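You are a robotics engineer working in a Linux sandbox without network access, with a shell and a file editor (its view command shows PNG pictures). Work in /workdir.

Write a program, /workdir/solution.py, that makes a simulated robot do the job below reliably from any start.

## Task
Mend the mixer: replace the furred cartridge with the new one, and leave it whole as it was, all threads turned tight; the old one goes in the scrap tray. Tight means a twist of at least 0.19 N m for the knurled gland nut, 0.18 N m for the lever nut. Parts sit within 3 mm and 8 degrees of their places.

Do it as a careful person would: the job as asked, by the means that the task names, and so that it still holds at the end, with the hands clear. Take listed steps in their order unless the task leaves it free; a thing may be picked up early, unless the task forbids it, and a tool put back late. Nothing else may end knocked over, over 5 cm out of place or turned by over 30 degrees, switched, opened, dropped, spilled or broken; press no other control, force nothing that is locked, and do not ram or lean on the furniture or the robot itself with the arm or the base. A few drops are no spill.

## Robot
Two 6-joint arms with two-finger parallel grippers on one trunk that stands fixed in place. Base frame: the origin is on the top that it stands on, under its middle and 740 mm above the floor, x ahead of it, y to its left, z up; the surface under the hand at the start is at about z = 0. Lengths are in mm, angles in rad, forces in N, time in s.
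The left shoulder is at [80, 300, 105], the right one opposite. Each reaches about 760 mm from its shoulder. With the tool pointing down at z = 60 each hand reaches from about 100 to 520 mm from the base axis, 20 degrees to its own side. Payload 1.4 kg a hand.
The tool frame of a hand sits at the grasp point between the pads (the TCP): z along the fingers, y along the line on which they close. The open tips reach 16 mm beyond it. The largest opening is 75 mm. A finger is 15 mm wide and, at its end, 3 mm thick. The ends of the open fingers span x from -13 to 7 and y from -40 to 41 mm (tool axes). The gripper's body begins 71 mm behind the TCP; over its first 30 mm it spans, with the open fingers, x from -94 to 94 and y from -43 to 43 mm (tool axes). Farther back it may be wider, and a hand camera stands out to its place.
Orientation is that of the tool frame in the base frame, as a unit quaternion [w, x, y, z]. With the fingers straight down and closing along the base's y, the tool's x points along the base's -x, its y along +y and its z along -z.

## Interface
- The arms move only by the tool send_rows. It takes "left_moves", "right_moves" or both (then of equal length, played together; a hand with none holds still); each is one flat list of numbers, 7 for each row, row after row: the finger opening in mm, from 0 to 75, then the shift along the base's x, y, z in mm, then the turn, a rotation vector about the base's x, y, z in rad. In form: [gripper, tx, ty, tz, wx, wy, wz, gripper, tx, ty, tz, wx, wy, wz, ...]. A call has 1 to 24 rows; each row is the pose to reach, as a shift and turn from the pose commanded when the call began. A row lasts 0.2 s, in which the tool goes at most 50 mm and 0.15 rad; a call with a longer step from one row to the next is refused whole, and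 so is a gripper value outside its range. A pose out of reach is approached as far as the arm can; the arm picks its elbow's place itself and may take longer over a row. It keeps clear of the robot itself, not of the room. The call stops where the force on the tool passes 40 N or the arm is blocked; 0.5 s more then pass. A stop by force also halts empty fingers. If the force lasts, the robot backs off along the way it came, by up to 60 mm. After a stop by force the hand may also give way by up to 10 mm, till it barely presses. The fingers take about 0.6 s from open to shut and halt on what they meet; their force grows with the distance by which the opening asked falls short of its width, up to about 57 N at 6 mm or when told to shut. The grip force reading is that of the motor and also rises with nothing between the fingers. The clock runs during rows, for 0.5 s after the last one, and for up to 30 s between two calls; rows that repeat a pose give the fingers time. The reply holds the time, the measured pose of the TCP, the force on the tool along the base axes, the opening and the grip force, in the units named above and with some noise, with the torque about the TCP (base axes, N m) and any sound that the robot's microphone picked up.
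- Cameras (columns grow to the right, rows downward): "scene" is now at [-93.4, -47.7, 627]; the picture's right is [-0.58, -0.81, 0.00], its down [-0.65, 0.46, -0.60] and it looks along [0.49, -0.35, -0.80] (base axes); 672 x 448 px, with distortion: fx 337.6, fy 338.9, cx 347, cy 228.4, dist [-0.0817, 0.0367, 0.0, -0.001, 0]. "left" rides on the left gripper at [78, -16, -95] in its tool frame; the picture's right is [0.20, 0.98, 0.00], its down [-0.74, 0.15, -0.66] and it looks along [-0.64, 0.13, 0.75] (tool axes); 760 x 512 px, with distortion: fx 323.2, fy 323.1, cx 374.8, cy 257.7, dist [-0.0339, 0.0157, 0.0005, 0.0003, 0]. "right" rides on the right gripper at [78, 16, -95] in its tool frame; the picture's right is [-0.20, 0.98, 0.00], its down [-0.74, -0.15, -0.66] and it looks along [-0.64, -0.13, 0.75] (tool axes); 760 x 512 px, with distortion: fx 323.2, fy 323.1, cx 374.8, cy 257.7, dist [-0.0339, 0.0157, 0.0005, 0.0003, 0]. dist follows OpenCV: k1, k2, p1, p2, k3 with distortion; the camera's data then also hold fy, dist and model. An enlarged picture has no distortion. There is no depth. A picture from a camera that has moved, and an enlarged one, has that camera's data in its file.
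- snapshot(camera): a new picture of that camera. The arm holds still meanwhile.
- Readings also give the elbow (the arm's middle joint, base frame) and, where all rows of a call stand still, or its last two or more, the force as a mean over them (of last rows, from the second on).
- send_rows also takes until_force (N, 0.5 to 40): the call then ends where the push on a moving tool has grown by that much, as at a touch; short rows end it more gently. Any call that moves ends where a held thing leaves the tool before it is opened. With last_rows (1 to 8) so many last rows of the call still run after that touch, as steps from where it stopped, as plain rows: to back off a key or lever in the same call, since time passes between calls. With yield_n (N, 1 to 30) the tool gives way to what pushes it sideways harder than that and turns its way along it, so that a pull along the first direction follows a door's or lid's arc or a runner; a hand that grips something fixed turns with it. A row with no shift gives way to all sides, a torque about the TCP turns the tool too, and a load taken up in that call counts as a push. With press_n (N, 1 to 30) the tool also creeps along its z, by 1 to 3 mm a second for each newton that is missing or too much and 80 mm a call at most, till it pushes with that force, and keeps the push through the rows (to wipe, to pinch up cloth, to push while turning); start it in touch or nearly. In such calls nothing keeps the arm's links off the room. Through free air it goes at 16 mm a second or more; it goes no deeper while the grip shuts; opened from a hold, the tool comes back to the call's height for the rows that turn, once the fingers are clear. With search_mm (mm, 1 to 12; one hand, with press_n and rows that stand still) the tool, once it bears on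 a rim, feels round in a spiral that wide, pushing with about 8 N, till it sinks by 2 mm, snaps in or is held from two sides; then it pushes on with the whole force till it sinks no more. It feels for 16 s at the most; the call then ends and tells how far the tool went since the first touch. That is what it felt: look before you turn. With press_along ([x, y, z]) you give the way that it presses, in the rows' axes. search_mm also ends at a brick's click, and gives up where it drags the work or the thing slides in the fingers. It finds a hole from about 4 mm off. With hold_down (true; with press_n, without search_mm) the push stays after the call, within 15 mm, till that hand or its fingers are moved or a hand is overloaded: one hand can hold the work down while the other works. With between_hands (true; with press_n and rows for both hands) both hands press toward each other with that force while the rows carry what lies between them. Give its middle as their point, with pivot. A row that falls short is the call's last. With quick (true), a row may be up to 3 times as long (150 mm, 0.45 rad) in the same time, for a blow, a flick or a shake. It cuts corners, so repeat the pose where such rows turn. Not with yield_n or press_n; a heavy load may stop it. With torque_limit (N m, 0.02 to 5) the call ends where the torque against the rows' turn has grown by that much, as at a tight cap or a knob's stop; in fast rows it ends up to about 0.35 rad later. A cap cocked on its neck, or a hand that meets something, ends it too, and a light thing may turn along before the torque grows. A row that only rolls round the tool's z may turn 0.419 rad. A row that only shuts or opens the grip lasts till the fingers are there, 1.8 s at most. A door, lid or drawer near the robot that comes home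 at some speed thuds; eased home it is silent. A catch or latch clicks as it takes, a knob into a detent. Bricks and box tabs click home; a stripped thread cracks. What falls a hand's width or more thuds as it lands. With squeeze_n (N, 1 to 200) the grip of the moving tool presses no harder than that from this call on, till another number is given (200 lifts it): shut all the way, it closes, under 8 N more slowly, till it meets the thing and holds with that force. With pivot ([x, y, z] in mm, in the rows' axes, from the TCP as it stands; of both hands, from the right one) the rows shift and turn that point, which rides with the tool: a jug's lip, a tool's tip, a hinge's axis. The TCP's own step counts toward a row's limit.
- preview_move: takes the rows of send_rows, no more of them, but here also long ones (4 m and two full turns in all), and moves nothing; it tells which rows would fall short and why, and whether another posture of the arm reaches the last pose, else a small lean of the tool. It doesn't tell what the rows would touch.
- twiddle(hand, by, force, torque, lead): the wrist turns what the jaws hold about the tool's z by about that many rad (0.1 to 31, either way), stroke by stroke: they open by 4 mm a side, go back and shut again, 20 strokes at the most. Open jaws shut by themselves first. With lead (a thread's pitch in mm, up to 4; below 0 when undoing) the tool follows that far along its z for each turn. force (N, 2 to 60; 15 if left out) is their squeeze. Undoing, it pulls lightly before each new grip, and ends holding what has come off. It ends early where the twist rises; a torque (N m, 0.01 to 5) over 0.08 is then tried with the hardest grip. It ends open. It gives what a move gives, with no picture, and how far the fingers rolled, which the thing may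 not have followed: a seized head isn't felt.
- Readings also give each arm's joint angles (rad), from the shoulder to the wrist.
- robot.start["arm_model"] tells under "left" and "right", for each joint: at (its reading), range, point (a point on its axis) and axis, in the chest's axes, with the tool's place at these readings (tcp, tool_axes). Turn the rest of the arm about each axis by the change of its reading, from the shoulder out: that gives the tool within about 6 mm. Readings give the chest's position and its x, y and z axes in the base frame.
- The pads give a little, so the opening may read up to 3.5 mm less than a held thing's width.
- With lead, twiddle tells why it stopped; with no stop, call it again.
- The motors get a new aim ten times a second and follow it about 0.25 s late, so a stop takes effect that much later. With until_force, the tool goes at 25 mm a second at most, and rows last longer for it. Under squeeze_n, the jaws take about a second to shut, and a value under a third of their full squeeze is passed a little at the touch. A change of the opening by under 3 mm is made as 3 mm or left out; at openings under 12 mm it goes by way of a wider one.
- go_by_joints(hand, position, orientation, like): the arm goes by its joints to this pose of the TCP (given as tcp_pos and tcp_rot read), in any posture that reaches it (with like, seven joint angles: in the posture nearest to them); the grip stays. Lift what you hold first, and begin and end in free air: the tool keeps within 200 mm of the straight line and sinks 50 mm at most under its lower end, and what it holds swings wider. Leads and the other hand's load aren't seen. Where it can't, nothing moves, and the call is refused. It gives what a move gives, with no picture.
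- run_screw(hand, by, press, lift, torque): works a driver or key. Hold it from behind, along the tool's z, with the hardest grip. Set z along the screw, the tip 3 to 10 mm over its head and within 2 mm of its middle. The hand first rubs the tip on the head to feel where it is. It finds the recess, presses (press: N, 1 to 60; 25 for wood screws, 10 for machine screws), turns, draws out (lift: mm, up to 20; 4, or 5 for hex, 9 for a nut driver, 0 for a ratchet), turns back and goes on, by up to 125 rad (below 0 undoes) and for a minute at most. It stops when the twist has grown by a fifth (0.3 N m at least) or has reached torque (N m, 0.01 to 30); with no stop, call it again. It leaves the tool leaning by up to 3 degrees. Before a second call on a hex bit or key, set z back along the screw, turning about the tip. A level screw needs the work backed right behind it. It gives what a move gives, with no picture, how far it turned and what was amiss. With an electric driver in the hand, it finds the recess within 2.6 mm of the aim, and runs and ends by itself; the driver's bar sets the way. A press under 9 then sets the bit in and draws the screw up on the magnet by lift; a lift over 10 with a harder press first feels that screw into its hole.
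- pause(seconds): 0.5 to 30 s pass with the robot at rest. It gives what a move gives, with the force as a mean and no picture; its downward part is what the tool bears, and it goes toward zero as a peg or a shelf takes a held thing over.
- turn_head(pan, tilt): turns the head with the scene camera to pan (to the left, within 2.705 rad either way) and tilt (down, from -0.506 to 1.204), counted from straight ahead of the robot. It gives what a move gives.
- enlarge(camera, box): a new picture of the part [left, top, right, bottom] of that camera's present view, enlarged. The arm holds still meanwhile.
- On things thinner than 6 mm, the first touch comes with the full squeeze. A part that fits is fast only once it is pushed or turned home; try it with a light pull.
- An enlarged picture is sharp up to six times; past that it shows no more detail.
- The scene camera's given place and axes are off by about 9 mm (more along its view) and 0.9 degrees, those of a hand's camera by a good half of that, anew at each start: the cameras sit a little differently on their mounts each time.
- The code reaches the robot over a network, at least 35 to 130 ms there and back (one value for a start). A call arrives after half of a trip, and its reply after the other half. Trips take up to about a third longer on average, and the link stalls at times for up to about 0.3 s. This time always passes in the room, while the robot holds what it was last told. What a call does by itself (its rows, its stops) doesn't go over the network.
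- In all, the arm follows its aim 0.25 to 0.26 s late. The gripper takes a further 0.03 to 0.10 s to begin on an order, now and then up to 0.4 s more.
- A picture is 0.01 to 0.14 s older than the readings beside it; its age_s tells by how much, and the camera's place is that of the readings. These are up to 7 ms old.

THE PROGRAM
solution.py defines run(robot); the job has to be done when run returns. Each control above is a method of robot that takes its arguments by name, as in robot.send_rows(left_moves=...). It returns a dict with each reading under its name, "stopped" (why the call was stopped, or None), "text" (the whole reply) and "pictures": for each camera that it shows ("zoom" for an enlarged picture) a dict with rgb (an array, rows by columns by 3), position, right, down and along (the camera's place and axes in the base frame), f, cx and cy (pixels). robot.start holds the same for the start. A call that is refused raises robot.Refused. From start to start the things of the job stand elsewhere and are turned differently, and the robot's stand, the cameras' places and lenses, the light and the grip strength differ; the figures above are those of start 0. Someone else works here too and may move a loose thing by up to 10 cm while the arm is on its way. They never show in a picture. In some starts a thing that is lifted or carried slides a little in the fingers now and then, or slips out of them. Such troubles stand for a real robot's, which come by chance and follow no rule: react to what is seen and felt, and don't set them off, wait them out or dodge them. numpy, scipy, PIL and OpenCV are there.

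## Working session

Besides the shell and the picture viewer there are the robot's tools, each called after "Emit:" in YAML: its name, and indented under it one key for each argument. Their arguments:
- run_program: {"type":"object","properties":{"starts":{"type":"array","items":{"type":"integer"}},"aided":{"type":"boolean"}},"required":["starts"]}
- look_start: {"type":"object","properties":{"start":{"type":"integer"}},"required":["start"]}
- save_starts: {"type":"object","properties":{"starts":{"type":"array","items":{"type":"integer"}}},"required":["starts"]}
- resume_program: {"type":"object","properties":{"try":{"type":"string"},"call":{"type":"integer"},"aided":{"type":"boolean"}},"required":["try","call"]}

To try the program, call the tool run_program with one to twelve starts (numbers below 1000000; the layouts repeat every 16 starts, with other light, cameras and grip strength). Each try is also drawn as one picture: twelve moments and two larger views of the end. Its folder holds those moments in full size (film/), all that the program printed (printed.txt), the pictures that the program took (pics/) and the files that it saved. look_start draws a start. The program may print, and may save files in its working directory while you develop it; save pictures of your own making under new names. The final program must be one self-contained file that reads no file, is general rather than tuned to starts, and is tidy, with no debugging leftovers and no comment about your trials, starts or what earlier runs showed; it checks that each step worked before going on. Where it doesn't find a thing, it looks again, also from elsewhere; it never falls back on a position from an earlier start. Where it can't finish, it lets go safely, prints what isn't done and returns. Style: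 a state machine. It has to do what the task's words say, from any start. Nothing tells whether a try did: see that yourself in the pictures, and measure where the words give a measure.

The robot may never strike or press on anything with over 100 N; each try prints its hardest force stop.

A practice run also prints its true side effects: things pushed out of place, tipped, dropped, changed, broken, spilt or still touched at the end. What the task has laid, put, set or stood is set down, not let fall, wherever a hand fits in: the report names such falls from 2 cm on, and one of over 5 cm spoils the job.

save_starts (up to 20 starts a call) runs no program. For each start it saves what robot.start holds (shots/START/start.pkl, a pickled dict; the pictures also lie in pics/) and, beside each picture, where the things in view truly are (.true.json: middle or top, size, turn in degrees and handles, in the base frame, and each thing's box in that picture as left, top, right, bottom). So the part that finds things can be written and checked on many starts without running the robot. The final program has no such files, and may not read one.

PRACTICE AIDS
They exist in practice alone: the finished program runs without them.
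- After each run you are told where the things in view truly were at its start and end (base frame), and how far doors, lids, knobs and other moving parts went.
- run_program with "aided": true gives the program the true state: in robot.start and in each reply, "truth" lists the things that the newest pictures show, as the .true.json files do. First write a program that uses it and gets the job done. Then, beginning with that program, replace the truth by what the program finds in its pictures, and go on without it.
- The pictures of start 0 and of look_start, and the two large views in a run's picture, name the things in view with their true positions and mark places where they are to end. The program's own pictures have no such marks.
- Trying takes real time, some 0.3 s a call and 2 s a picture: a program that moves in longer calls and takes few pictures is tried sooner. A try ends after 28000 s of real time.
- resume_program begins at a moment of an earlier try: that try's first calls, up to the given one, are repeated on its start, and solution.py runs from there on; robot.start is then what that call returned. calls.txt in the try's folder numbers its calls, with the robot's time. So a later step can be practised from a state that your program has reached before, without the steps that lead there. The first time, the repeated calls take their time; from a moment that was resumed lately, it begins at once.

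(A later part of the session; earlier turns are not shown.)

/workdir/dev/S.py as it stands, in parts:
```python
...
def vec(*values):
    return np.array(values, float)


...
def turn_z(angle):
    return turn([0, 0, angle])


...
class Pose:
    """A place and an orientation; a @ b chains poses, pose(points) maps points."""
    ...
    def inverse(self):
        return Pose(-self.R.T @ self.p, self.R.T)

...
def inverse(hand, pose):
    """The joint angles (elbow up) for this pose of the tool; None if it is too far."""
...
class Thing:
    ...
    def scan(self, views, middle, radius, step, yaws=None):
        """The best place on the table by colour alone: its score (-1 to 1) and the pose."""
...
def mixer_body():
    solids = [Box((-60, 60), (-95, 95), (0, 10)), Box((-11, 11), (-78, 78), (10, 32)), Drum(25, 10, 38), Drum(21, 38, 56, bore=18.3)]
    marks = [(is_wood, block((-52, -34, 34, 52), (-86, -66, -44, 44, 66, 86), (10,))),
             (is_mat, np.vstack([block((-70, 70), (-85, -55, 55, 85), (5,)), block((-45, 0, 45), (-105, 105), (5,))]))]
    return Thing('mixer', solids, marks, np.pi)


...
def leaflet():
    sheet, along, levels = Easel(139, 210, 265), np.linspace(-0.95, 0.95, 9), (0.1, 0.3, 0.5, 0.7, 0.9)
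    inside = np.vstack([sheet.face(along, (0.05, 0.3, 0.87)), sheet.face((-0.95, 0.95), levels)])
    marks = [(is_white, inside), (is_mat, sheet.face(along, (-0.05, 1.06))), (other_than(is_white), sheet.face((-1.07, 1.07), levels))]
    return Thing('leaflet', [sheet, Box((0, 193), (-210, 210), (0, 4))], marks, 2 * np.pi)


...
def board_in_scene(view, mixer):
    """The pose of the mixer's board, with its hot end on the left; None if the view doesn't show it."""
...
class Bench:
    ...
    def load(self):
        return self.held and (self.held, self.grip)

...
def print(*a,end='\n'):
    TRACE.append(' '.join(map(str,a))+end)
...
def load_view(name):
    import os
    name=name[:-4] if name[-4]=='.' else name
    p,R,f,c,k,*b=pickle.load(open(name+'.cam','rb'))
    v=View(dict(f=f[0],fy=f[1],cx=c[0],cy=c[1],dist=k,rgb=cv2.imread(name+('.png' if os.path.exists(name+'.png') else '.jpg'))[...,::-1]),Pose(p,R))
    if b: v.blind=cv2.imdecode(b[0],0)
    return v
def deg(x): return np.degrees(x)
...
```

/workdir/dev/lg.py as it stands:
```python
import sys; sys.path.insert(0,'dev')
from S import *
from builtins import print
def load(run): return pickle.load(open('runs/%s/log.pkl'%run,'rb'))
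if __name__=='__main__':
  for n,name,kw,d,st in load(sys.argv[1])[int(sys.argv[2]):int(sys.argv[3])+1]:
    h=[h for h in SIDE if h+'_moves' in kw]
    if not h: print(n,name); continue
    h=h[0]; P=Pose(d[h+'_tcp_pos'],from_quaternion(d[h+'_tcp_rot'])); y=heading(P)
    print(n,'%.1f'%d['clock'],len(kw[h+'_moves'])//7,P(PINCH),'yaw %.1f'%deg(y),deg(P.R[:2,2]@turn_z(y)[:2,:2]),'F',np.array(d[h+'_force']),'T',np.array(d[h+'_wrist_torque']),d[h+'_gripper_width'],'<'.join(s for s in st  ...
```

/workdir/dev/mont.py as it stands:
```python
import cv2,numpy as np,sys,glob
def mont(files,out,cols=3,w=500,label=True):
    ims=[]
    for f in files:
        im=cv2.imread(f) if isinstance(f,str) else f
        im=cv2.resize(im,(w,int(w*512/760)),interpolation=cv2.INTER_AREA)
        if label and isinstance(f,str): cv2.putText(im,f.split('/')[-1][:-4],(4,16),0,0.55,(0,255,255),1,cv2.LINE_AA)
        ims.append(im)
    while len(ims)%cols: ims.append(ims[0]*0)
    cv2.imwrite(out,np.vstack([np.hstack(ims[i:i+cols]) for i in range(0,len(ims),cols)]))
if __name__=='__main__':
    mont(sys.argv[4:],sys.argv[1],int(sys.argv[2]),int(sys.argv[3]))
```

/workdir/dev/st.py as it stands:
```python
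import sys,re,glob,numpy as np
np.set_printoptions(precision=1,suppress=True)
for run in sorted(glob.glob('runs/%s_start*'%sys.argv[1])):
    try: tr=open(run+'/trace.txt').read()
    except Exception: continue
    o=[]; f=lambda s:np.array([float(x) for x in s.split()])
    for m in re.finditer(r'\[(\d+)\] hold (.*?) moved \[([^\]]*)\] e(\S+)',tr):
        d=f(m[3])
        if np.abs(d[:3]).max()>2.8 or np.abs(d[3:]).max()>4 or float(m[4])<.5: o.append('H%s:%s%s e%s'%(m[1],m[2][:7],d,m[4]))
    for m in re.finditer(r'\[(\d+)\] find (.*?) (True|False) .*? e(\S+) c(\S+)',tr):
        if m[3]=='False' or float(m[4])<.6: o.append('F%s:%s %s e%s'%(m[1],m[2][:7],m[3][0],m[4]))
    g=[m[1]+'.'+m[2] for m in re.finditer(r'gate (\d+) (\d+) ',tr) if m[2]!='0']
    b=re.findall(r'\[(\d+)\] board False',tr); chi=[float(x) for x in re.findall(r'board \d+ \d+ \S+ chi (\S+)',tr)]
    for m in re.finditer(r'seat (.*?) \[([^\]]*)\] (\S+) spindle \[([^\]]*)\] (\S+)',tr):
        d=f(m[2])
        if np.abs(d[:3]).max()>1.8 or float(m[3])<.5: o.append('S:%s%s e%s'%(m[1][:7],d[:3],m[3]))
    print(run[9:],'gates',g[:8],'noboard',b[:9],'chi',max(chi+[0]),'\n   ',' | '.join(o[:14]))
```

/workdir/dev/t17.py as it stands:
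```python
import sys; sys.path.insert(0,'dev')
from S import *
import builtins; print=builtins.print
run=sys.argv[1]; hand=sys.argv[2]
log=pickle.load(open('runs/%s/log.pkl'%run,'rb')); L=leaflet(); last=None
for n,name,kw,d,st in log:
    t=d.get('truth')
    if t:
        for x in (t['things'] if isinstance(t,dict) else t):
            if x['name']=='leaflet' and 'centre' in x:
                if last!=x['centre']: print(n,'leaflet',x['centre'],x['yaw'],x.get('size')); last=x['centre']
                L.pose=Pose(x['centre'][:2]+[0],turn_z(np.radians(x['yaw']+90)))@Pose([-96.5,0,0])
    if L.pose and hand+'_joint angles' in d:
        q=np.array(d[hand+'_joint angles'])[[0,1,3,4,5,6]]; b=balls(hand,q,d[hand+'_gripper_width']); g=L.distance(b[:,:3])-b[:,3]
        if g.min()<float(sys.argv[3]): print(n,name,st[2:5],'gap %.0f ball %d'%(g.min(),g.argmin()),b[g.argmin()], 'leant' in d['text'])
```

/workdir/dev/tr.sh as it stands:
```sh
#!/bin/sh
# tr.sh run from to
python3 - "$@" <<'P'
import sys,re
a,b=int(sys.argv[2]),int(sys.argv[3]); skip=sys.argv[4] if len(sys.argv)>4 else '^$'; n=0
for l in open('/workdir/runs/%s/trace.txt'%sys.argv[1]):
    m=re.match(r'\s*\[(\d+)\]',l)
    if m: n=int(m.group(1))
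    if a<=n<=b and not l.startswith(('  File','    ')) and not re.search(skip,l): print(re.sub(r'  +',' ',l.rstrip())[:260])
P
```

Emit:
run_program:
  starts: [160,161,162,163,164,165,166,168,169,170,173,175]
  aided: true

```text
start 160: the program ran to its end; ended at 1206 s after 842 calls; force stops 0; side effects: none; picture: runs/032_start160/film.png
truly, at the start (base frame, mm): new cartridge middle [136.0, -95.0, 45.0], turned -165.0 degrees; chrome sleeve middle [250.0, -80.0, 69.0], turned -90.0 degrees; mixer lever middle [222.0, -80.0, 108.0], turned -90.0 degrees; lever nut middle [250.0, -80.0, 124.0], turned -90.0 degrees; scrap tray top [318.0, -307.0, 4.0], turned 112.0 degrees; scrap tray middle [318.0, -307.0, 13.0], turned 112.0 degrees; leaflet middle [544.0, -32.0, 133.0], turned -84.0 degrees
truly, at the end (base frame, mm): chrome sleeve middle [250.0, -80.0, 69.0], turned -89.0 degrees; mixer lever middle [222.0, -78.0, 108.0], turned -94.0 degrees; lever nut middle [250.0, -80.0, 124.0], turned 118.0 degrees; furred cartridge middle [321.0, -310.0, 49.0], turned -142.0 degrees; scrap tray top [318.0, -307.0, 4.0], turned 112.0 degrees; scrap tray middle [318.0, -307.0, 13.0], turned 112.0 degrees; leaflet middle [545.0, -31.0, 133.0], turned -84.0 degrees
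end The mixer is mended.

start 161: the program ran to its end; ended at 1223 s after 827 calls; force stops 0; side effects: none; picture: runs/032_start161/film.png
truly, at the start (base frame, mm): new cartridge middle [270.0, -25.0, 45.0], turned 147.0 degrees; chrome sleeve middle [350.0, 120.0, 69.0], turned -90.0 degrees; mixer lever middle [322.0, 120.0, 108.0], turned -90.0 degrees; lever nut middle [350.0, 120.0, 124.0], turned -90.0 degrees; scrap tray top [330.0, -190.0, 4.0], turned -90.0 degrees; scrap tray middle [330.0, -190.0, 13.0], turned -90.0 degrees; leaflet middle [647.0, 132.0, 133.0], turned -84.0 degrees; body wash bottle middle [135.0, -460.0, 52.0], turned -81.0 degrees
truly, at the end (base frame, mm): chrome sleeve middle [351.0, 120.0, 69.0], turned -89.0 degrees; mixer lever middle [322.0, 122.0, 108.0], turned -94.0 degrees; lever nut middle [350.0, 120.0, 124.0], turned -156.0 degrees; furred cartridge middle [320.0, -186.0, 49.0], turned -154.0 degrees; scrap tray top [330.0, -190.0, 4.0], turned -90.0 degrees; scrap tray middle [330.0, -190.0, 13.0], turned -90.0 degrees; leaflet middle [647.0, 132.0, 133.0], turned -84.0 degrees
end The mixer is mended.

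start 162: the program ran to its end; ended at 1297 s after 932 calls; force stops 0; side effects: none; picture: runs/032_start162/film.png
truly, at the start (base frame, mm): new cartridge middle [475.0, -62.0, 45.0], turned -152.0 degrees; chrome sleeve middle [198.0, 85.0, 69.0], turned -45.0 degrees; mixer lever middle [178.0, 65.0, 108.0], turned -45.0 degrees; lever nut middle [198.0, 85.0, 124.0], turned -45.0 degrees; scrap tray top [403.0, -148.0, 4.0], turned -45.0 degrees; scrap tray middle [403.0, -148.0, 13.0], turned -45.0 degrees; leaflet middle [324.0, 336.0, 133.0], turned -54.0 degrees; body wash bottle middle [456.0, -477.0, 52.0], turned -36.0 degrees
truly, at the end (base frame, mm): chrome sleeve middle [197.0, 85.0, 69.0], turned -43.0 degrees; mixer lever middle [177.0, 66.0, 108.0], turned -49.0 degrees; lever nut middle [198.0, 85.0, 124.0], turned -106.0 degrees; furred cartridge middle [400.0, -153.0, 49.0], turned -92.0 degrees; scrap tray top [403.0, -148.0, 4.0], turned -45.0 degrees; scrap tray middle [403.0, -148.0, 13.0], turned -45.0 degrees; leaflet middle [323.0, 333.0, 133.0], turned -54.0 degrees; body wash bottle middle [456.0, -477.0, 52.0], turned -36.0 degrees
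[398] TROUBLE the gland nut, as it is held, cannot be brought to its place ['fit', 'place_for']
[426] TROUBLE the gland nut, as it is held, cannot be brought to its place ['fit', 'place_for']
end The mixer is mended.

start 163: the program ran to its end; ended at 1154 s after 776 calls; force stops 0; side effects: none; picture: runs/032_start163/film.png
truly, at the start (base frame, mm): new cartridge middle [460.0, -189.0, 45.0], turned -152.0 degrees; chrome sleeve middle [300.0, -130.0, 69.0], turned -90.0 degrees; mixer lever middle [272.0, -130.0, 108.0], turned -90.0 degrees; lever nut middle [300.0, -130.0, 124.0], turned -90.0 degrees; scrap tray top [376.0, -364.0, 4.0], turned 61.0 degrees; scrap tray middle [376.0, -364.0, 13.0], turned 61.0 degrees; leaflet middle [616.0, -116.0, 133.0], turned -91.0 degrees
truly, at the end (base frame, mm): chrome sleeve middle [300.0, -130.0, 69.0], turned -91.0 degrees; mixer lever middle [271.0, -129.0, 108.0], turned -94.0 degrees; lever nut middle [300.0, -130.0, 124.0], turned -156.0 degrees; furred cartridge middle [375.0, -365.0, 49.0], turned -137.0 degrees; scrap tray top [376.0, -364.0, 4.0], turned 61.0 degrees; scrap tray middle [376.0, -364.0, 13.0], turned 61.0 degrees; leaflet middle [616.0, -116.0, 133.0], turned -91.0 degrees
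end The mixer is mended.

start 164: the program ran to its end; ended at 1108 s after 785 calls; force stops 0; side effects: none; picture: runs/032_start164/film.png
truly, at the start (base frame, mm): new cartridge middle [358.0, -217.0, 45.0], turned 134.0 degrees; chrome sleeve middle [250.0, -180.0, 69.0], turned -90.0 degrees; mixer lever middle [222.0, -180.0, 108.0], turned -90.0 degrees; lever nut middle [250.0, -180.0, 124.0], turned -90.0 degrees; scrap tray top [230.0, -490.0, 4.0], turned -90.0 degrees; leaflet middle [546.0, -182.0, 133.0], turned -93.0 degrees; scrap tray middle [230.0, -490.0, 13.0], turned -90.0 degrees
truly, at the end (base frame, mm): chrome sleeve middle [250.0, -180.0, 69.0], turned -91.0 degrees; mixer lever middle [221.0, -179.0, 108.0], turned -94.0 degrees; lever nut middle [250.0, -180.0, 124.0], turned -162.0 degrees; furred cartridge middle [229.0, -493.0, 49.0], turned -169.0 degrees; scrap tray top [230.0, -490.0, 4.0], turned -90.0 degrees; scrap tray middle [230.0, -490.0, 13.0], turned -90.0 degrees; leaflet middle [546.0, -182.0, 133.0], turned -93.0 degrees
end The mixer is mended.

start 165: the program ran to its end; ended at 1224 s after 868 calls; force stops 0; side effects: none; picture: runs/032_start165/film.png
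truly, at the start (base frame, mm): new cartridge middle [311.0, 151.0, 45.0], turned 117.0 degrees; chrome sleeve middle [198.0, 85.0, 69.0], turned -45.0 degrees; mixer lever middle [178.0, 65.0, 108.0], turned -45.0 degrees; lever nut middle [198.0, 85.0, 124.0], turned -45.0 degrees; scrap tray top [373.0, -47.0, 4.0], turned -21.0 degrees; leaflet middle [317.0, 373.0, 133.0], turned -40.0 degrees; body wash bottle middle [456.0, -477.0, 52.0], turned -36.0 degrees; scrap tray middle [373.0, -47.0, 13.0], turned -21.0 degrees
truly, at the end (base frame, mm): new cartridge middle [198.0, 85.0, 78.0], turned 132.0 degrees; chrome sleeve middle [199.0, 85.0, 69.0], turned -44.0 degrees; mixer lever middle [177.0, 66.0, 108.0], turned -49.0 degrees; lever nut middle [198.0, 85.0, 124.0], turned -109.0 degrees; furred cartridge middle [374.0, -53.0, 49.0], turned -77.0 degrees; scrap tray top [373.0, -47.0, 4.0], turned -21.0 degrees; scrap tray middle [373.0, -47.0, 13.0], turned -21.0 degrees; leaflet middle [317.0, 373.0, 133.0], turned -40.0 degrees; body wash bottle middle [456.0, -477.0, 52.0], turned -36.0 degrees
[305] TROUBLE the new cartridge is not where it was ['fetch', 'locate', 'find', 'find']
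end The mixer is mended.

start 166: the program ran to its end; ended at 2435 s after 1172 calls; force stops 0; side effects: none; picture: runs/032_start166/film.png
truly, at the start (base frame, mm): new cartridge middle [236.0, 4.0, 45.0], turned 140.0 degrees; chrome sleeve middle [350.0, 120.0, 69.0], turned -90.0 degrees; mixer lever middle [322.0, 120.0, 108.0], turned -90.0 degrees; lever nut middle [350.0, 120.0, 124.0], turned -90.0 degrees; scrap tray top [330.0, -190.0, 4.0], turned -90.0 degrees; scrap tray middle [330.0, -190.0, 13.0], turned -90.0 degrees; body wash bottle middle [135.0, -460.0, 52.0], turned -81.0 degrees; leaflet middle [606.0, 35.0, 133.0], turned -78.0 degrees
truly, at the end (base frame, mm): chrome sleeve middle [350.0, 119.0, 69.0], turned -90.0 degrees; mixer lever middle [322.0, 122.0, 108.0], turned -94.0 degrees; lever nut middle [350.0, 120.0, 124.0], turned -159.0 degrees; furred cartridge middle [358.0, -182.0, 49.0], turned -179.0 degrees; scrap tray top [330.0, -190.0, 4.0], turned -90.0 degrees; scrap tray middle [330.0, -190.0, 13.0], turned -90.0 degrees; body wash bottle middle [135.0, -460.0, 52.0], turned -81.0 degrees; leaflet middle [606.0, 35.0, 133.0], turned -78.0 degrees
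[285] TROUBLE the scrap tray is not where it was ['scrap']
   [291] stopped in row 1 (left hand): the held thing left the tool; the commanded pose is now the measured one
[291] TROUBLE stopped in row 1 (left hand): the held thing left the tool; the commanded pose is now the  ['set_down', 'slide', 'follow', 'send']
   [488] stopped in row 7 (left hand): the held thing left the tool; the commanded pose is now the measured one
[488] TROUBLE stopped in row 7 (left hand): the held thing left the tool; the commanded pose is now the  ['rise', 'slide', 'follow', 'send']
[532] TROUBLE the gland nut was not found ['hunt']
[575] TROUBLE the gland nut was not found ['hunt']
end The mixer is mended.

start 168: the program ran to its end; ended at 1268 s after 862 calls; force stops 0; side effects: none; picture: runs/032_start168/film.png
truly, at the start (base frame, mm): new cartridge middle [115.0, 2.0, 45.0], turned 21.0 degrees; chrome sleeve middle [198.0, 85.0, 69.0], turned -45.0 degrees; mixer lever middle [178.0, 65.0, 108.0], turned -45.0 degrees; lever nut middle [198.0, 85.0, 124.0], turned -45.0 degrees; scrap tray top [403.0, -148.0, 4.0], turned -45.0 degrees; leaflet middle [339.0, 332.0, 133.0], turned -33.0 degrees; scrap tray middle [403.0, -148.0, 13.0], turned -45.0 degrees; body wash bottle middle [456.0, -477.0, 52.0], turned -36.0 degrees
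truly, at the end (base frame, mm): chrome sleeve middle [198.0, 85.0, 69.0], turned -47.0 degrees; mixer lever middle [177.0, 66.0, 108.0], turned -49.0 degrees; lever nut middle [198.0, 85.0, 124.0], turned -108.0 degrees; furred cartridge middle [404.0, -154.0, 49.0], turned -91.0 degrees; scrap tray top [403.0, -148.0, 4.0], turned -45.0 degrees; scrap tray middle [403.0, -148.0, 13.0], turned -45.0 degrees; leaflet middle [333.0, 345.0, 133.0], turned -34.0 degrees; body wash bottle middle [456.0, -477.0, 52.0], turned -36.0 degrees
end The mixer is mended.

start 169: the program ran to its end; ended at 1216 s after 802 calls; force stops 0; side effects: none; picture: runs/032_start169/film.png
truly, at the start (base frame, mm): new cartridge middle [189.0, -193.0, 45.0], turned -153.0 degrees; chrome sleeve middle [300.0, -130.0, 69.0], turned -90.0 degrees; mixer lever middle [272.0, -130.0, 108.0], turned -90.0 degrees; lever nut middle [300.0, -130.0, 124.0], turned -90.0 degrees; scrap tray top [412.0, -309.0, 4.0], turned 103.0 degrees; scrap tray middle [412.0, -309.0, 13.0], turned 103.0 degrees; leaflet middle [607.0, -98.0, 133.0], turned -87.0 degrees
truly, at the end (base frame, mm): chrome sleeve middle [300.0, -129.0, 69.0], turned -91.0 degrees; mixer lever middle [272.0, -128.0, 108.0], turned -94.0 degrees; lever nut middle [300.0, -130.0, 124.0], turned 98.0 degrees; furred cartridge middle [407.0, -311.0, 49.0], turned -127.0 degrees; scrap tray top [412.0, -309.0, 4.0], turned 103.0 degrees; scrap tray middle [412.0, -309.0, 13.0], turned 103.0 degrees; leaflet middle [607.0, -98.0, 133.0], turned -87.0 degrees
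end The mixer is mended.

start 170: the program ran to its end; ended at 1128 s after 771 calls; force stops 0; side effects: none; picture: runs/032_start170/film.png
truly, at the start (base frame, mm): new cartridge middle [290.0, -265.0, 45.0], turned 26.0 degrees; chrome sleeve middle [250.0, -130.0, 69.0], turned -90.0 degrees; mixer lever middle [222.0, -130.0, 108.0], turned -90.0 degrees; lever nut middle [250.0, -130.0, 124.0], turned -90.0 degrees; scrap tray middle [230.0, -440.0, 13.0], turned -90.0 degrees; leaflet middle [532.0, -68.0, 133.0], turned -98.0 degrees
truly, at the end (base frame, mm): chrome sleeve middle [250.0, -131.0, 69.0], turned -91.0 degrees; mixer lever middle [221.0, -129.0, 108.0], turned -94.0 degrees; lever nut middle [250.0, -130.0, 124.0], turned -148.0 degrees; furred cartridge middle [232.0, -441.0, 49.0], turned -169.0 degrees; scrap tray top [230.0, -440.0, 4.0], turned -90.0 degrees; scrap tray middle [230.0, -440.0, 13.0], turned -90.0 degrees; leaflet middle [533.0, -66.0, 133.0], turned -98.0 degrees
end The mixer is mended.

start 173: the program ran to its end; ended at 1148 s after 802 calls; force stops 0; side effects: none; picture: runs/032_start173/film.png
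truly, at the start (base frame, mm): new cartridge middle [334.0, -344.0, 45.0], turned -130.0 degrees; chrome sleeve middle [300.0, -180.0, 69.0], turned -90.0 degrees; mixer lever middle [272.0, -180.0, 108.0], turned -90.0 degrees; lever nut middle [300.0, -180.0, 124.0], turned -90.0 degrees; leaflet middle [547.0, -270.0, 133.0], turned -103.0 degrees; scrap tray middle [280.0, -490.0, 13.0], turned -90.0 degrees
truly, at the end (base frame, mm): chrome sleeve middle [300.0, -181.0, 69.0], turned -94.0 degrees; mixer lever middle [272.0, -179.0, 108.0], turned -93.0 degrees; lever nut middle [300.0, -180.0, 124.0], turned -176.0 degrees; furred cartridge middle [281.0, -495.0, 49.0], turned -156.0 degrees; scrap tray top [280.0, -490.0, 4.0], turned -90.0 degrees; scrap tray middle [280.0, -490.0, 13.0], turned -90.0 degrees; leaflet middle [547.0, -270.0, 133.0], turned -103.0 degrees
end The mixer is mended.

start 175: the program ran to its end; ended at 1133 s after 774 calls; force stops 0; side effects: none; picture: runs/032_start175/film.png
truly, at the start (base frame, mm): new cartridge middle [354.0, -93.0, 45.0], turned -167.0 degrees; chrome sleeve middle [250.0, -130.0, 69.0], turned -90.0 degrees; mixer lever middle [222.0, -130.0, 108.0], turned -90.0 degrees; lever nut middle [250.0, -130.0, 124.0], turned -90.0 degrees; scrap tray top [252.0, -315.0, 4.0], turned -161.0 degrees; scrap tray middle [252.0, -315.0, 13.0], turned -161.0 degrees; leaflet middle [564.0, -130.0, 133.0], turned -90.0 degrees
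truly, at the end (base frame, mm): chrome sleeve middle [251.0, -130.0, 69.0], turned -89.0 degrees; mixer lever middle [222.0, -128.0, 108.0], turned -94.0 degrees; lever nut middle [250.0, -130.0, 124.0], turned -159.0 degrees; furred cartridge middle [254.0, -320.0, 49.0], turned -148.0 degrees; scrap tray top [252.0, -315.0, 4.0], turned -161.0 degrees; scrap tray middle [252.0, -315.0, 13.0], turned -161.0 degrees; leaflet middle [564.0, -130.0, 133.0], turned -90.0 degrees
   [611] stopped in row 16 (right hand): the held thing left the tool; the commanded pose is now the measured one
[611] TROUBLE stopped in row 16 (right hand): the held thing left the tool; the commanded pose is now th ['start_thread', 'screw', 'follow', 'send']
end The mixer is mended.
```

```bash
cd /workdir; python3 dev/st.py 032 | cut -c1-250 | head -60; for r in 160 162 168 170; do echo == $r; python3 dev/t17.py 032_start$r right 6 | cut -c1-170 | head -14; done
```

```text
start160 gates [] noboard [] chi 14.4 
    
start161 gates ['22.1'] noboard [] chi 8.7 
    H278:furred [ 0.6  0.2 -0.2 -0.3  0.1  0.3] e0.49
start162 gates ['7.1'] noboard [] chi 19.8 
    H265:white r[ 0.8 -0.1 -3.4 -0.  -1.9  0. ] e0.75 | S:lever[ 1.8  0.6 -2.2] e0.58
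start163 gates [] noboard [] chi 30.7 
    
start164 gates [] noboard [] chi 29.8 
    
start165 gates ['7.1'] noboard [] chi 31.1 
    H323:new car[-0.2  0.2  3.3 -0.2 -1.3 -0.1] e0.70
start166 gates [] noboard [] chi 36.7 
    H279:furred [-2.7  0.3 -9.8 -0.1  2.9  0.9] e0.63 | H290:furred [0. 0. 0. 0. 0. 0.] e0.26 | H703:gland n[-0.2  0.2 -0.1 -0.4 -0.1 -0. ] e0.49
start168 gates ['45.1'] noboard [] chi 24.2 
    H266:white r[ -0.2  -0.1  -0.6   0.  -10.2  -0. ] e0.50 | H270:white r[-0.9  0.3 -0.9  0.1  8.2  0. ] e0.96
start169 gates [] noboard [] chi 42.7 
    H128:chrome [-0.2  0.4 -8.4  1.  -0.5  0. ] e0.85 | H266:furred [-0.1  0.  -3.3  0.1 -0.9  0.5] e0.68
start170 gates [] noboard [] chi 20.6 
    
start173 gates [] noboard [] chi 15.5 
    
start175 gates [] noboard [] chi 16.1 
    H71:lever n[ 5.8 -0.1 -3.  -0.  -6.5  0. ] e0.41 | H313:white r[ 0.6 -0.1 -3.4  0.2  1.8 -0. ] e0.91
== 160
0 leaflet [544.0, -32.0, 133.0] -84.0 [420.0, 193.0, 265.0]
249 leaflet [545.0, -31.0, 133.0] -84.0 [420.0, 193.0, 265.0]
== 162
0 leaflet [324.0, 336.0, 133.0] -54.0 [420.0, 193.0, 265.0]
3 leaflet [323.0, 333.0, 133.0] -54.0 [420.0, 193.0, 265.0]
== 168
0 leaflet [339.0, 332.0, 133.0] -33.0 [420.0, 193.0, 265.0]
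3 leaflet [336.0, 338.0, 133.0] -33.0 [420.0, 193.0, 265.0]
4 leaflet [333.0, 345.0, 133.0] -34.0 [420.0, 193.0, 265.0]
== 170
0 leaflet [532.0, -68.0, 133.0] -98.0 [420.0, 193.0, 265.0]
314 send_rows ['follow', 'slide', 'approach'] gap 6 ball 7 [ 425.68 -283.27   96.25   26.  ] False
316 send_rows ['settle', 'new', 'approach'] gap 6 ball 7 [ 426.19 -283.77   96.59   26.  ] False
317 leaflet [533.0, -67.0, 133.0] -98.0 [420.0, 193.0, 265.0]
321 leaflet [533.0, -66.0, 133.0] -98.0 [420.0, 193.0, 265.0]
```

```bash
cd /workdir && dev/tr.sh 032_start165 298 315 'settle|board|TRUTH' | cut -c1-200; echo; dev/tr.sh 032_start166 278 300 'settle|board' | cut -c1-230; echo; dev/tr.sh 032_start175 600 640 'settle|board|TRUTH' | cut -c1-200
```

```text
 [300] grip 44 -> 44.3 [374.42 -56.17 48.77] F [-0.7 0. -0.6] T [0. 0.01 0.01]
[301] 474s == check_tray []
tray 1.00 [-6. -3. 0.]
filled 0.34
[303] 476s == fetch []
[305] TROUBLE the new cartridge is not where it was ['fetch', 'locate', 'find', 'find']
 [305] find new cartridge 0 False [292.41 129.7 -0.26] yaw 19.5 e0.24 TRUE d[-18.81 -19.7 -0.77] yaw -7.7 tilt 0
fetch: the new cartridge is not where it was
[305] 479s == recover []
 [307] grip 93 -> 74.9 [300.47 117.03 131. ] F [1.6 2. 1.4] T [-0.04 0.01 0.02]
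[307] 482s == hunt []
examine ['0 0.5 0.73'] [311.18 146.57 -1.29]
examine ['0 0.5 0.73'] [307.68 147.52 -2.07]
 [311] examined new cartridge [302. 118. 0.] (0, array([307.68, 147.52, -2.07]), 'yaw 27', 'TRUE d[-3.03 -1.83 -2.57] yaw -0.0 tilt 0')
[311] 489s == fetch []
ribs 0.005 -2
 [313] find new cartridge 0 True [310.99 147.61 -1.46] yaw 26.6 e0.69 TRUE d[ 0.09 -2.07 -1.97] yaw -0.5 tilt 0
strange 0
ribs 0.003 -2

 [279] hold furred cartridge moved [-2.73 0.3 -9.8 -0.11 2.92 0.87] e0.63 w22.6 TRUE d[-0.53 -0.33 1.03] yaw -0.2 tilt 0
[280] 458s == scrap furred cartridge []
tray 0.58 [ 0. -30. 0.]
tray 0.45 [ 15. -51. 0.]
TRUTH {'new car': ([236.0, 4.0, 45.0], 140.0, 0), 'chrome ': ([209.0, 133.0, 29.0], -106.0, 0), 'mixer l': ([409.0, 390.0, 8.0], -75.0, 3), 'lever n': ([354.0, 280.0, 8.0], 11.0, 0), 'scrap t': ([330.0, -190.0, 13.0], -90.0, 0), '
[285] TROUBLE the scrap tray is not where it was ['scrap']
scrap: the scrap tray is not where it was
[285] 465s == recover furred cartridge []
[286] 466s == park furred cartridge []
strange 0
 [290] hold furred cartridge moved [0. 0. 0. 0. 0. 0.] e0.26 w22.6 TRUE d[-31.51 40.19 46.52] yaw 9.9 tilt 77
 [291] stopped in row 1 (left hand): the held thing left the tool; the commanded pose is now the measured one
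TRUTH {'new car': ([236.0, 4.0, 45.0], 140.0, 0), 'chrome ': ([209.0, 133.0, 29.0], -106.0, 0), 'mixer l': ([409.0, 390.0, 8.0], -75.0, 3), 'lever n': ([354.0, 280.0, 8.0], 11.0, 0), 'scrap t': ([330.0, -190.0, 13.0], -90.0, 0), '
[291] TROUBLE stopped in row 1 (left hand): the held thing left the tool; the commanded pose is now the ['set_down', 'slide', 'follow', 'send']
park: stopped in row 1 (left hand): the held thing left the tool; the commanded pose is now the measured one
[291] 473s == recover furred cartridge []
 [293] grip 18 -> 17.9 [145.22 -65.06 92.05] F [-0.1 -1.2 0.1] T [0.1 0. 0. ]
 [294] go_by_joints None []
[294] 476s == hunt []
tray 0.90 [-9. 54. 0.]
filled 0.00
examine [] [162.88 -85.02 0.75]
 [298] examined furred cartridge [145.2 -63.18 0. ] None
examine [] [164.34 -90.32 -6.18]

 [600] hold lever nut moved [-0.06 -0.03 0.58 -0.08 -0.41 -0. ] e0.90 w24.5 TRUE d[ 0.58 -1.16 -1.21] yaw 0.0 tilt 0
[600] 874s == fit lever nut ['lev']
 [604] hold lever nut moved [-0.17 -0. 0.16 -0.04 -0.09 0. ] e0.85 w24.5 TRUE d[-0.35 0.04 -0.91] yaw 0.0 tilt 1
 [607] hold lever nut moved [-0.09 0. 0.08 -0.04 0.07 0. ] e0.85 w24.5 TRUE d[-0.23 0.08 -0.48] yaw -0.0 tilt 1
gate 7 0 3.2 [ 0.15 0.6 0. -0.05 -0.1 0.05] [2.5 0.8 3.4]
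 [611] stopped in row 16 (right hand): the held thing left the tool; the commanded pose is now the measured one
[611] TROUBLE stopped in row 16 (right hand): the held thing left the tool; the commanded pose is now th ['start_thread', 'screw', 'follow', 'send']
start_thread: stopped in row 16 (right hand): the held thing left the tool; the commanded pose is now the measured one
[611] 890s == recover ['lev']
 [613] grip 18 -> 18.0 [ 238.89 -111.97 126.82] F [0. 0. 0.7] T [-0.01 0.04 0.04]
 [615] go_by_joints None []
[615] 895s == take_hold ['lev']
 [624] grip 0 -> 24.5 [ 252.5 -127.38 127.19] F [1. 0.4 0.4] T [-0.04 0.02 0.01]
[624] 908s == tighten ['lev']
0.25:0.02:2.6 0.50:0.07:2.4 0.74:0.01:2.4 0.99:0.04:2.5 1.24:0.01:2.1 1.49:0.06:2.3 1.72:0.06:1.9 [633] grip 46 -> 45.4 [ 251.64 -126.98 126.34] F [1.3 0.6 0. ] T [-0.01 0.03 0.02]
 [637] grip 0 -> 25.0 [ 252.68 -127.61 126.35] F [-1.4 -0.4 0.2] T [-0.01 -0.06 -0.01]
1.96:0.01:2.3 2.21:0.07:2.2 2.44:0.01:2.2 2.69:0.04:2.3 2.94:0.06:2.2 3.18:0.07:2.0 3.42:0.05:2.1 3.67:0.05:2.1 3.92:0.05:1.9 4.18:0.02:2.0 4.44:0.07:1.7 4.68:0.06:1.5 4.93:0.01:1.5 5.18:0.01:1.5 [653
```

```bash
cd /workdir && ls runs/032_start166/v028* runs/032_start168/s000*; python3 dev/mont.py /tmp/m.jpg 3 600 runs/032_start166/v0282.jpg runs/032_start166/v0285.jpg runs/032_start166/v0296.jpg runs/032_start168/s0000.jpg runs/032_start168/s0001.jpg runs/032_start168/s0002.jpg 2>&1 | tail -1; dev/tr.sh 032_start162 385 445 'settle|board|TRUTH' | cut -c1-170; python3 dev/lg.py 032_start168 1 6 | cut -c1-200
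```

```text
runs/032_start166/v0283.cam
runs/032_start166/v0283.jpg
runs/032_start166/v0285.cam
runs/032_start166/v0285.jpg
runs/032_start166/v0288.cam
runs/032_start166/v0288.jpg
runs/032_start168/s0001.cam
runs/032_start168/s0001.jpg
runs/032_start168/s0002.cam
runs/032_start168/s0002.jpg

[386] 566s == fetch ['whi']
 [388] find gland nut 0 True [180.92 -87.09 0.7 ] yaw 164.8 e0.71 TRUE d[ 2.13 -0.31 0.2 ] yaw -0.0 tilt 0
strange 0
 [391] find gland nut 0 True [177.28 -85.88 0.8 ] yaw 164.8 e0.67 TRUE d[-1.43 0.85 0.3 ] yaw -0.0 tilt 0
 [394] find gland nut 0 True [177.19 -85.48 0.62] yaw 164.8 e0.62 TRUE d[-1.51 1.28 0.12] yaw -0.0 tilt 0
 [396] grip 0 -> 49.2 [177.7 -85.66 20.46] F [ 0.2 -0.3 -0.5] T [ 0.01 -0.02 -0.04]
 [398] hold gland nut moved [-0.34 0.05 0.04 0.17 -0.23 0. ] e0.73 w49.2 TRUE d[-1.4 1.09 0.68] yaw -0.0 tilt 0
[398] 580s == fit gland nut ['whi']
[398] TROUBLE the gland nut, as it is held, cannot be brought to its place ['fit', 'place_for']
fit: the gland nut, as it is held, cannot be brought to its place
[398] 580s == recover gland nut ['whi']
[400] 584s == park gland nut ['whi']
strange 0
 [404] hold gland nut moved [-0.03 -0.01 0.04 0.06 0. -0. ] e0.74 w49.2 TRUE d[-0.99 0.63 0.72] yaw 0.0 tilt 0
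 [408] grip 70 -> 70.0 [178.59 -86.32 20.07] F [ 0.3 -1.4 -0.1] T [-0.01 -0.04 0. ]
[409] 594s == hunt ['whi']
examine ['0 2.9 0.67', '0 2.9 0.51', '2 0.0 0.48'] [181.7 -88.33 0.47]
examine ['0 2.9 0.62', '0 2.9 0.49', '2 0.0 0.52', '2 0.0 0.44'] [181.75 -88.73 0.65]
 [413] examined gland nut [178.12 -85.89 0. ] (0, array([181.75, -88.73, 0.65]), 'yaw 165', 'TRUE d[ 1.98 -1.04 0.15] yaw -0.0 tilt 0')
[413] 606s == fetch ['whi']
 [415] find gland nut 0 True [179.49 -87.48 0.78] yaw 165.5 e0.68 TRUE d[-0.32 0.29 0.28] yaw 0.0 tilt 0
strange 0
 [418] find gland nut 0 True [177.99 -87.1 0.74] yaw 165.5 e0.66 TRUE d[-1.73 0.58 0.24] yaw -0.0 tilt 0
 [421] find gland nut 0 True [177.67 -86.13 0.23] yaw 165.5 e0.71 TRUE d[-2.02 1.57 -0.27] yaw 0.0 tilt 0
 [424] grip 0 -> 49.2 [177.72 -86.3 19.57] F [-0.6 -1.2 0.2] T [ 0.04 -0.01 0.01]
 [426] hold gland nut moved [-0.25 -0.01 0.16 -0.06 -0.02 -0. ] e0.75 w49.2 TRUE d[-1.93 1.43 1.05] yaw -0.0 tilt 0
[426] 625s == fit gland nut ['whi']
[426] TROUBLE the gland nut, as it is held, cannot be brought to its place ['fit', 'place_for']
fit: the gland nut, as it is held, cannot be brought to its place
[426] 625s == recover gland nut ['whi']
[428] 629s == park gland nut ['whi']
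strange 0
 [432] hold gland nut moved [-0.02 0.01 0.02 0.01 -0.02 -0. ] e0.75 w49.2 TRUE d[-1. 0.95 0.42] yaw 0.0 tilt 0
 [436] grip 70 -> 70.0 [178.68 -84.34 19.38] F [0.6 0. 0.4] T [ 0. -0.02 0.01]
[437] 639s == hunt ['whi']
examine ['0 2.9 0.67', '0 2.9 0.53', '2 0.0 0.50', '2 -0.0 0.46'] [182.32 -86.38 0.54]
examine ['0 2.9 0.62', '0 2.9 0.48', '2 0.0 0.49'] [182.32 -86.9 0.63]
 [441] examined gland nut [178.37 -84.45 0. ] (0, array([182.32, -86.9 , 0.63]), 'yaw 166', 'TRUE d[ 2.55 -1.19 0.13] yaw -0.0 tilt 0')
[441] 650s == fetch ['whi']
 [443] find gland nut 0 True [181.18 -86.61 0.47] yaw 165.8 e0.71 TRUE d[ 1.44 -0.87 -0.03] yaw -0.0 tilt 0
strange 0
1 snapshot
2 enlarge
3 4.8 14 [258.42 416.11 249.97] yaw 36.7 [25.41 -2.97] F [ 0.8 -1.9 -0.5] T [ 0.   -0.09  0.05] 75.1 follow<make_way<run<run<<module><_run_co
4 8.2 14 [ 94.84 512.89 199.51] yaw 80.4 [14.28 -0.  ] F [-0.1 -0.2  1.5] T [ 0.02 -0.03  0.02] 75.1 follow<make_way<run<run<<module><_run_co
5 12.1 16 [187.26  26.05 182.64] yaw 69.5 [16.35 -0.29] F [ 0.6  0.1 -2.6] T [0.   0.01 0.05] 75.1 follow<travel<visit<calibrate<run<run
6 snapshot
```

```bash
cd /workdir && python3 dev/mont.py /tmp/m.jpg 2 700 runs/032_start166/v0283.jpg runs/032_start166/v0285.jpg runs/032_start168/s0001.jpg $(ls runs/032_start168/film/* | head -1); python3 - <<'E'
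import pickle
for r in 162,168,165:
    L=pickle.load(open('/workdir/runs/032_start%d/log.pkl'%r,'rb')); d=L[0][3]; print(d['left_tcp_pos'],d['left_tcp_rot'],d['left_joint angles'])
E
```

```text
[499.6, 299.1, 184.7] [0.257, 0.004, 0.966, -0.003] [0.0, 0.365, 0.0, 1.192, 1.065, 1.564, -0.007]
[298.8, 243.0, 131.3] [-0.001, 0.003, 1.0, -0.005] [0.194, 0.063, 0.0, 1.737, 1.344, 1.56, 0.188]
[298.5, 243.2, 126.7] [-0.003, 0.0, 1.0, -0.005] [0.192, 0.065, 0.0, 1.754, 1.328, 1.56, 0.19]
```

View /tmp/m.jpg

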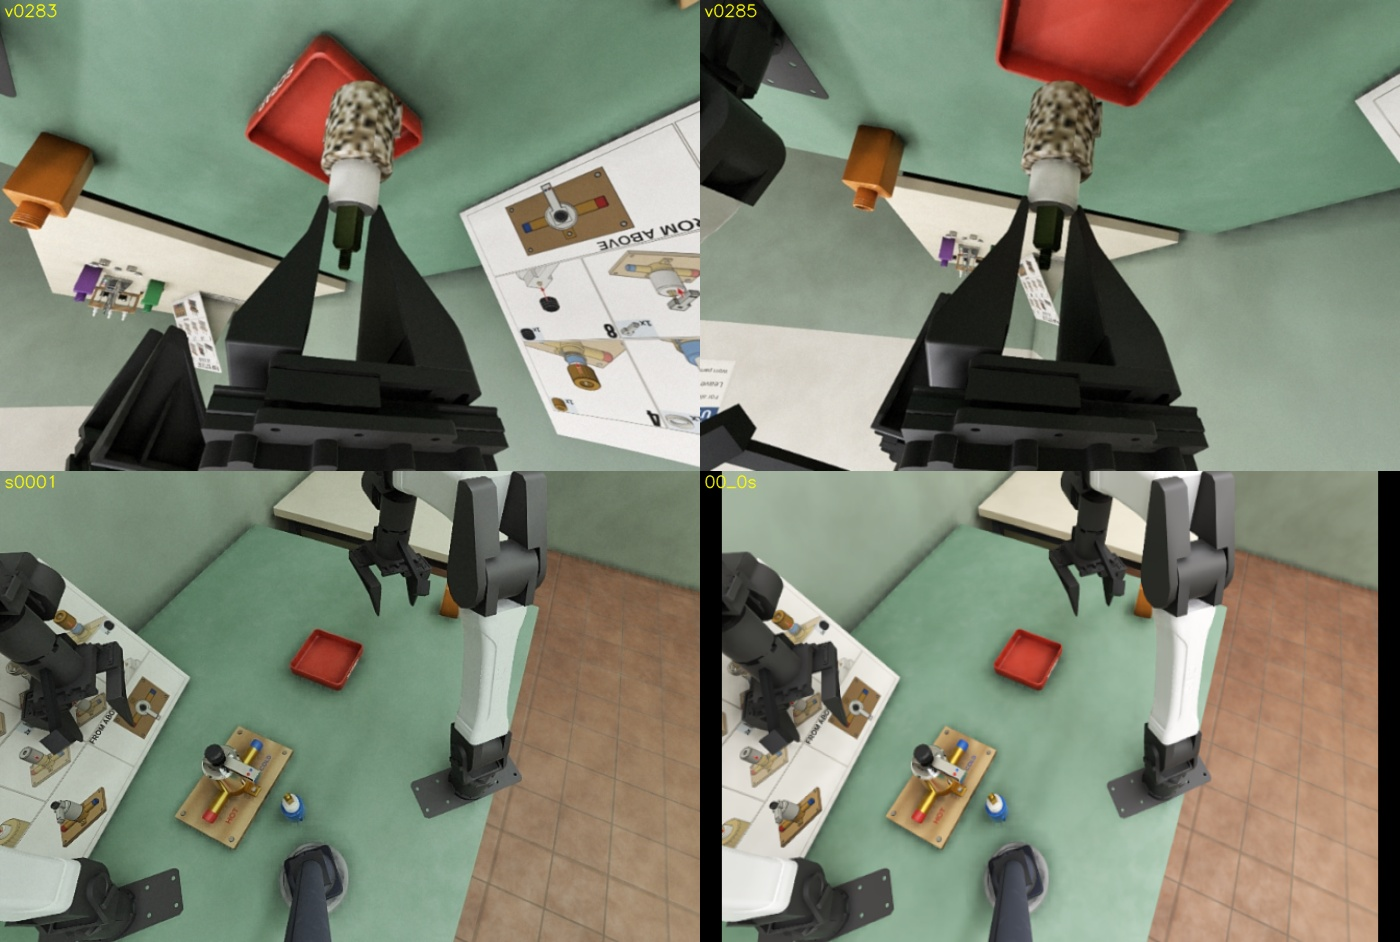

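```bash
cd /workdir && for d in runs/028_* runs/032_*; do echo $(basename $d) $(grep -h '^tray\|^filled' $d/trace.txt | head -8 | tr -d '[]' | tr -s ' ' | sed 's/ 0\.$//' | tr '\n' '|'); done; cat > dev/t18.py <<'E'
import sys; sys.path.insert(0,'dev')
from S import *
import builtins,glob; print=builtins.print
for run in sorted(glob.glob('runs/0[23][28]_*')):
    if run[5:8] not in('028','032'): continue
    log=pickle.load(open(run+'/log.pkl','rb')); t=log[0][3]['truth']; t=t['things'] if isinstance(t,dict) else t
    x=[x for x in t if x['name']=='leaflet' and 'centre' in x][0]; T=Pose(x['centre'][:2]+[0],turn_z(np.radians(x['yaw']+90)))@Pose([-96.5,0,0])
    v=load_view(sorted(glob.glob(run+'/s0*.cam'))[0]); L=leaflet(); b=board_in_scene(v,mixer_body())
    s,P=L.scan([v],vec(260,-80),740,7.0,b.yaw+np.arange(-.7,.7,.03)); d=T.inverse()@P
    print(run[5:],int(run[14:])%16,'%.2f'%s,d.p[:2],'%.1f'%deg(d.yaw))
E
python3 dev/t18.py
```

```text
028_start112 tray 0.78 -3. -3.|tray 0.63 3. 0.|tray 0.97 -3. 3.|filled 0.32|
028_start113 tray 0.66 3. -12.|tray 0.48 6. -12.|tray 0.80 -3. 9.|filled 0.29|
028_start114 tray 0.73 3. -3.|tray 0.51 6. 0.|tray 0.93 -6. 0.|filled 0.35|
028_start115 tray 0.78 0. -3.|tray 0.64 6. -3.|tray 0.98 -6. 6.|filled 0.32|
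028_start116 tray 0.74 -3. -3.|tray 0.57 0. 0.|tray 0.87 0. 0.|filled 0.33|
028_start117 tray 0.74 0. -6.|tray 0.51 -6. 3.|tray 0.99 0. 3.|filled 0.34|
028_start118 tray 0.74 9. -9.|tray 0.57 3. -9.|tray 0.84 3. 3.|filled 0.44|
028_start119 tray 0.77 6. -9.|tray 0.58 6. -6.|tray 0.80 -3. 3.|filled 0.44|
028_start120
028_start121 tray 0.76 -9. -3.|tray 0.64 9. -3.|tray 0.93 -3. -3.|filled 0.34|
028_start122
028_start123 tray 0.72 0. 0.|tray 0.61 0. 6.|tray 0.98 -3. 0.|filled 0.36|
032_start160 tray 0.78 -3. -6.|tray 0.51 -3. -3.|tray 0.97 3. 3.|filled 0.34|
032_start161 tray 0.68 3. -9.|tray 0.47 3. -6.|tray 0.77 -3. 3.|filled 0.42|
032_start162 tray 0.71 -3. 3.|tray 0.62 6. 3.|tray 0.95 -6. -3.|filled 0.34|
032_start163 tray 0.81 0. -3.|tray 0.58 6. -6.|tray 0.99 -6. 12.|filled 0.32|
032_start164 tray 0.77 -3. 0.|tray 0.59 6. -3.|tray 0.94 -3. 0.|filled 0.37|
032_start165 tray 0.76 0. 0.|tray 0.59 0. 6.|tray 1.00 -6. -3.|filled 0.34|
032_start166 tray 0.58 0. -30.|tray 0.45 15. -51.|tray 0.90 -9. 54.|filled 0.00|tray 0.95 0. -6.|filled 0.00|tray 0.87 0. 3.|filled 0.00|
032_start168 tray 0.76 0. -3.|tray 0.61 0. 3.|tray 0.98 0. 0.|filled 0.36|
032_start169 tray 0.77 -6. -3.|tray 0.65 9. -3.|tray 0.94 -6. 6.|filled 0.35|
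032_start170 tray 0.74 -3. 6.|tray 0.59 3. 0.|tray 0.99 -3. -6.|filled 0.36|
032_start173 tray 0.78 -6. -3.|tray 0.51 6. -6.|tray 0.97 0. 6.|filled 0.35|
032_start175 tray 0.49 3. -3.|tray 0.49 3. 0.|tray 0.77 -3. 0.|filled 0.30|
028_start112 0 0.59 [-14.73 -15.46] 3.7
028_start113 1 0.54 [32.38 11.77] -1.4
028_start114 2 0.61 [-21.71  -2.33] 3.2
028_start115 3 0.66 [-0.38 -7.69] 2.1
028_start116 4 0.64 [-7.57 -1.45] -2.7
028_start117 5 0.44 [-5.73 16.04] -2.6
028_start118 6 0.82 [  4.96 -12.23] 2.9
028_start119 7 0.95 [-1.11 12.24] -0.9
028_start120 8 0.42 [ 9.1  20.75] -4.4
028_start121 9 0.71 [-12.87  -4.28] 4.6
028_start122 10 0.68 [ 6.12 -3.61] -2.9
028_start123 11 0.44 [ 16.15 -15.55] 3.0
032_start160 0 0.82 [ 2.86 17.89] -1.4
032_start161 1 0.67 [ 14.07 -28.54] -1.4
032_start162 2 0.53 [16.72 10.99] -2.3
032_start163 3 0.67 [-14.5   -0.94] 2.1
032_start164 4 0.69 [-15.66  19.16] -4.4
032_start165 5 0.43 [-5.73 16.04] -4.3
032_start166 6 0.85 [10.78 15.15] -0.5
032_start168 8 0.41 [ 41.66 -16.54] -1.4
032_start169 9 0.71 [1.84 8.97] -0.1
032_start170 10 0.73 [19.99 -1.66] 0.6
032_start173 13 0.57 [11.28 -4.28] 0.4
032_start175 15 0.66 [2.5 8. ] -0.6
```

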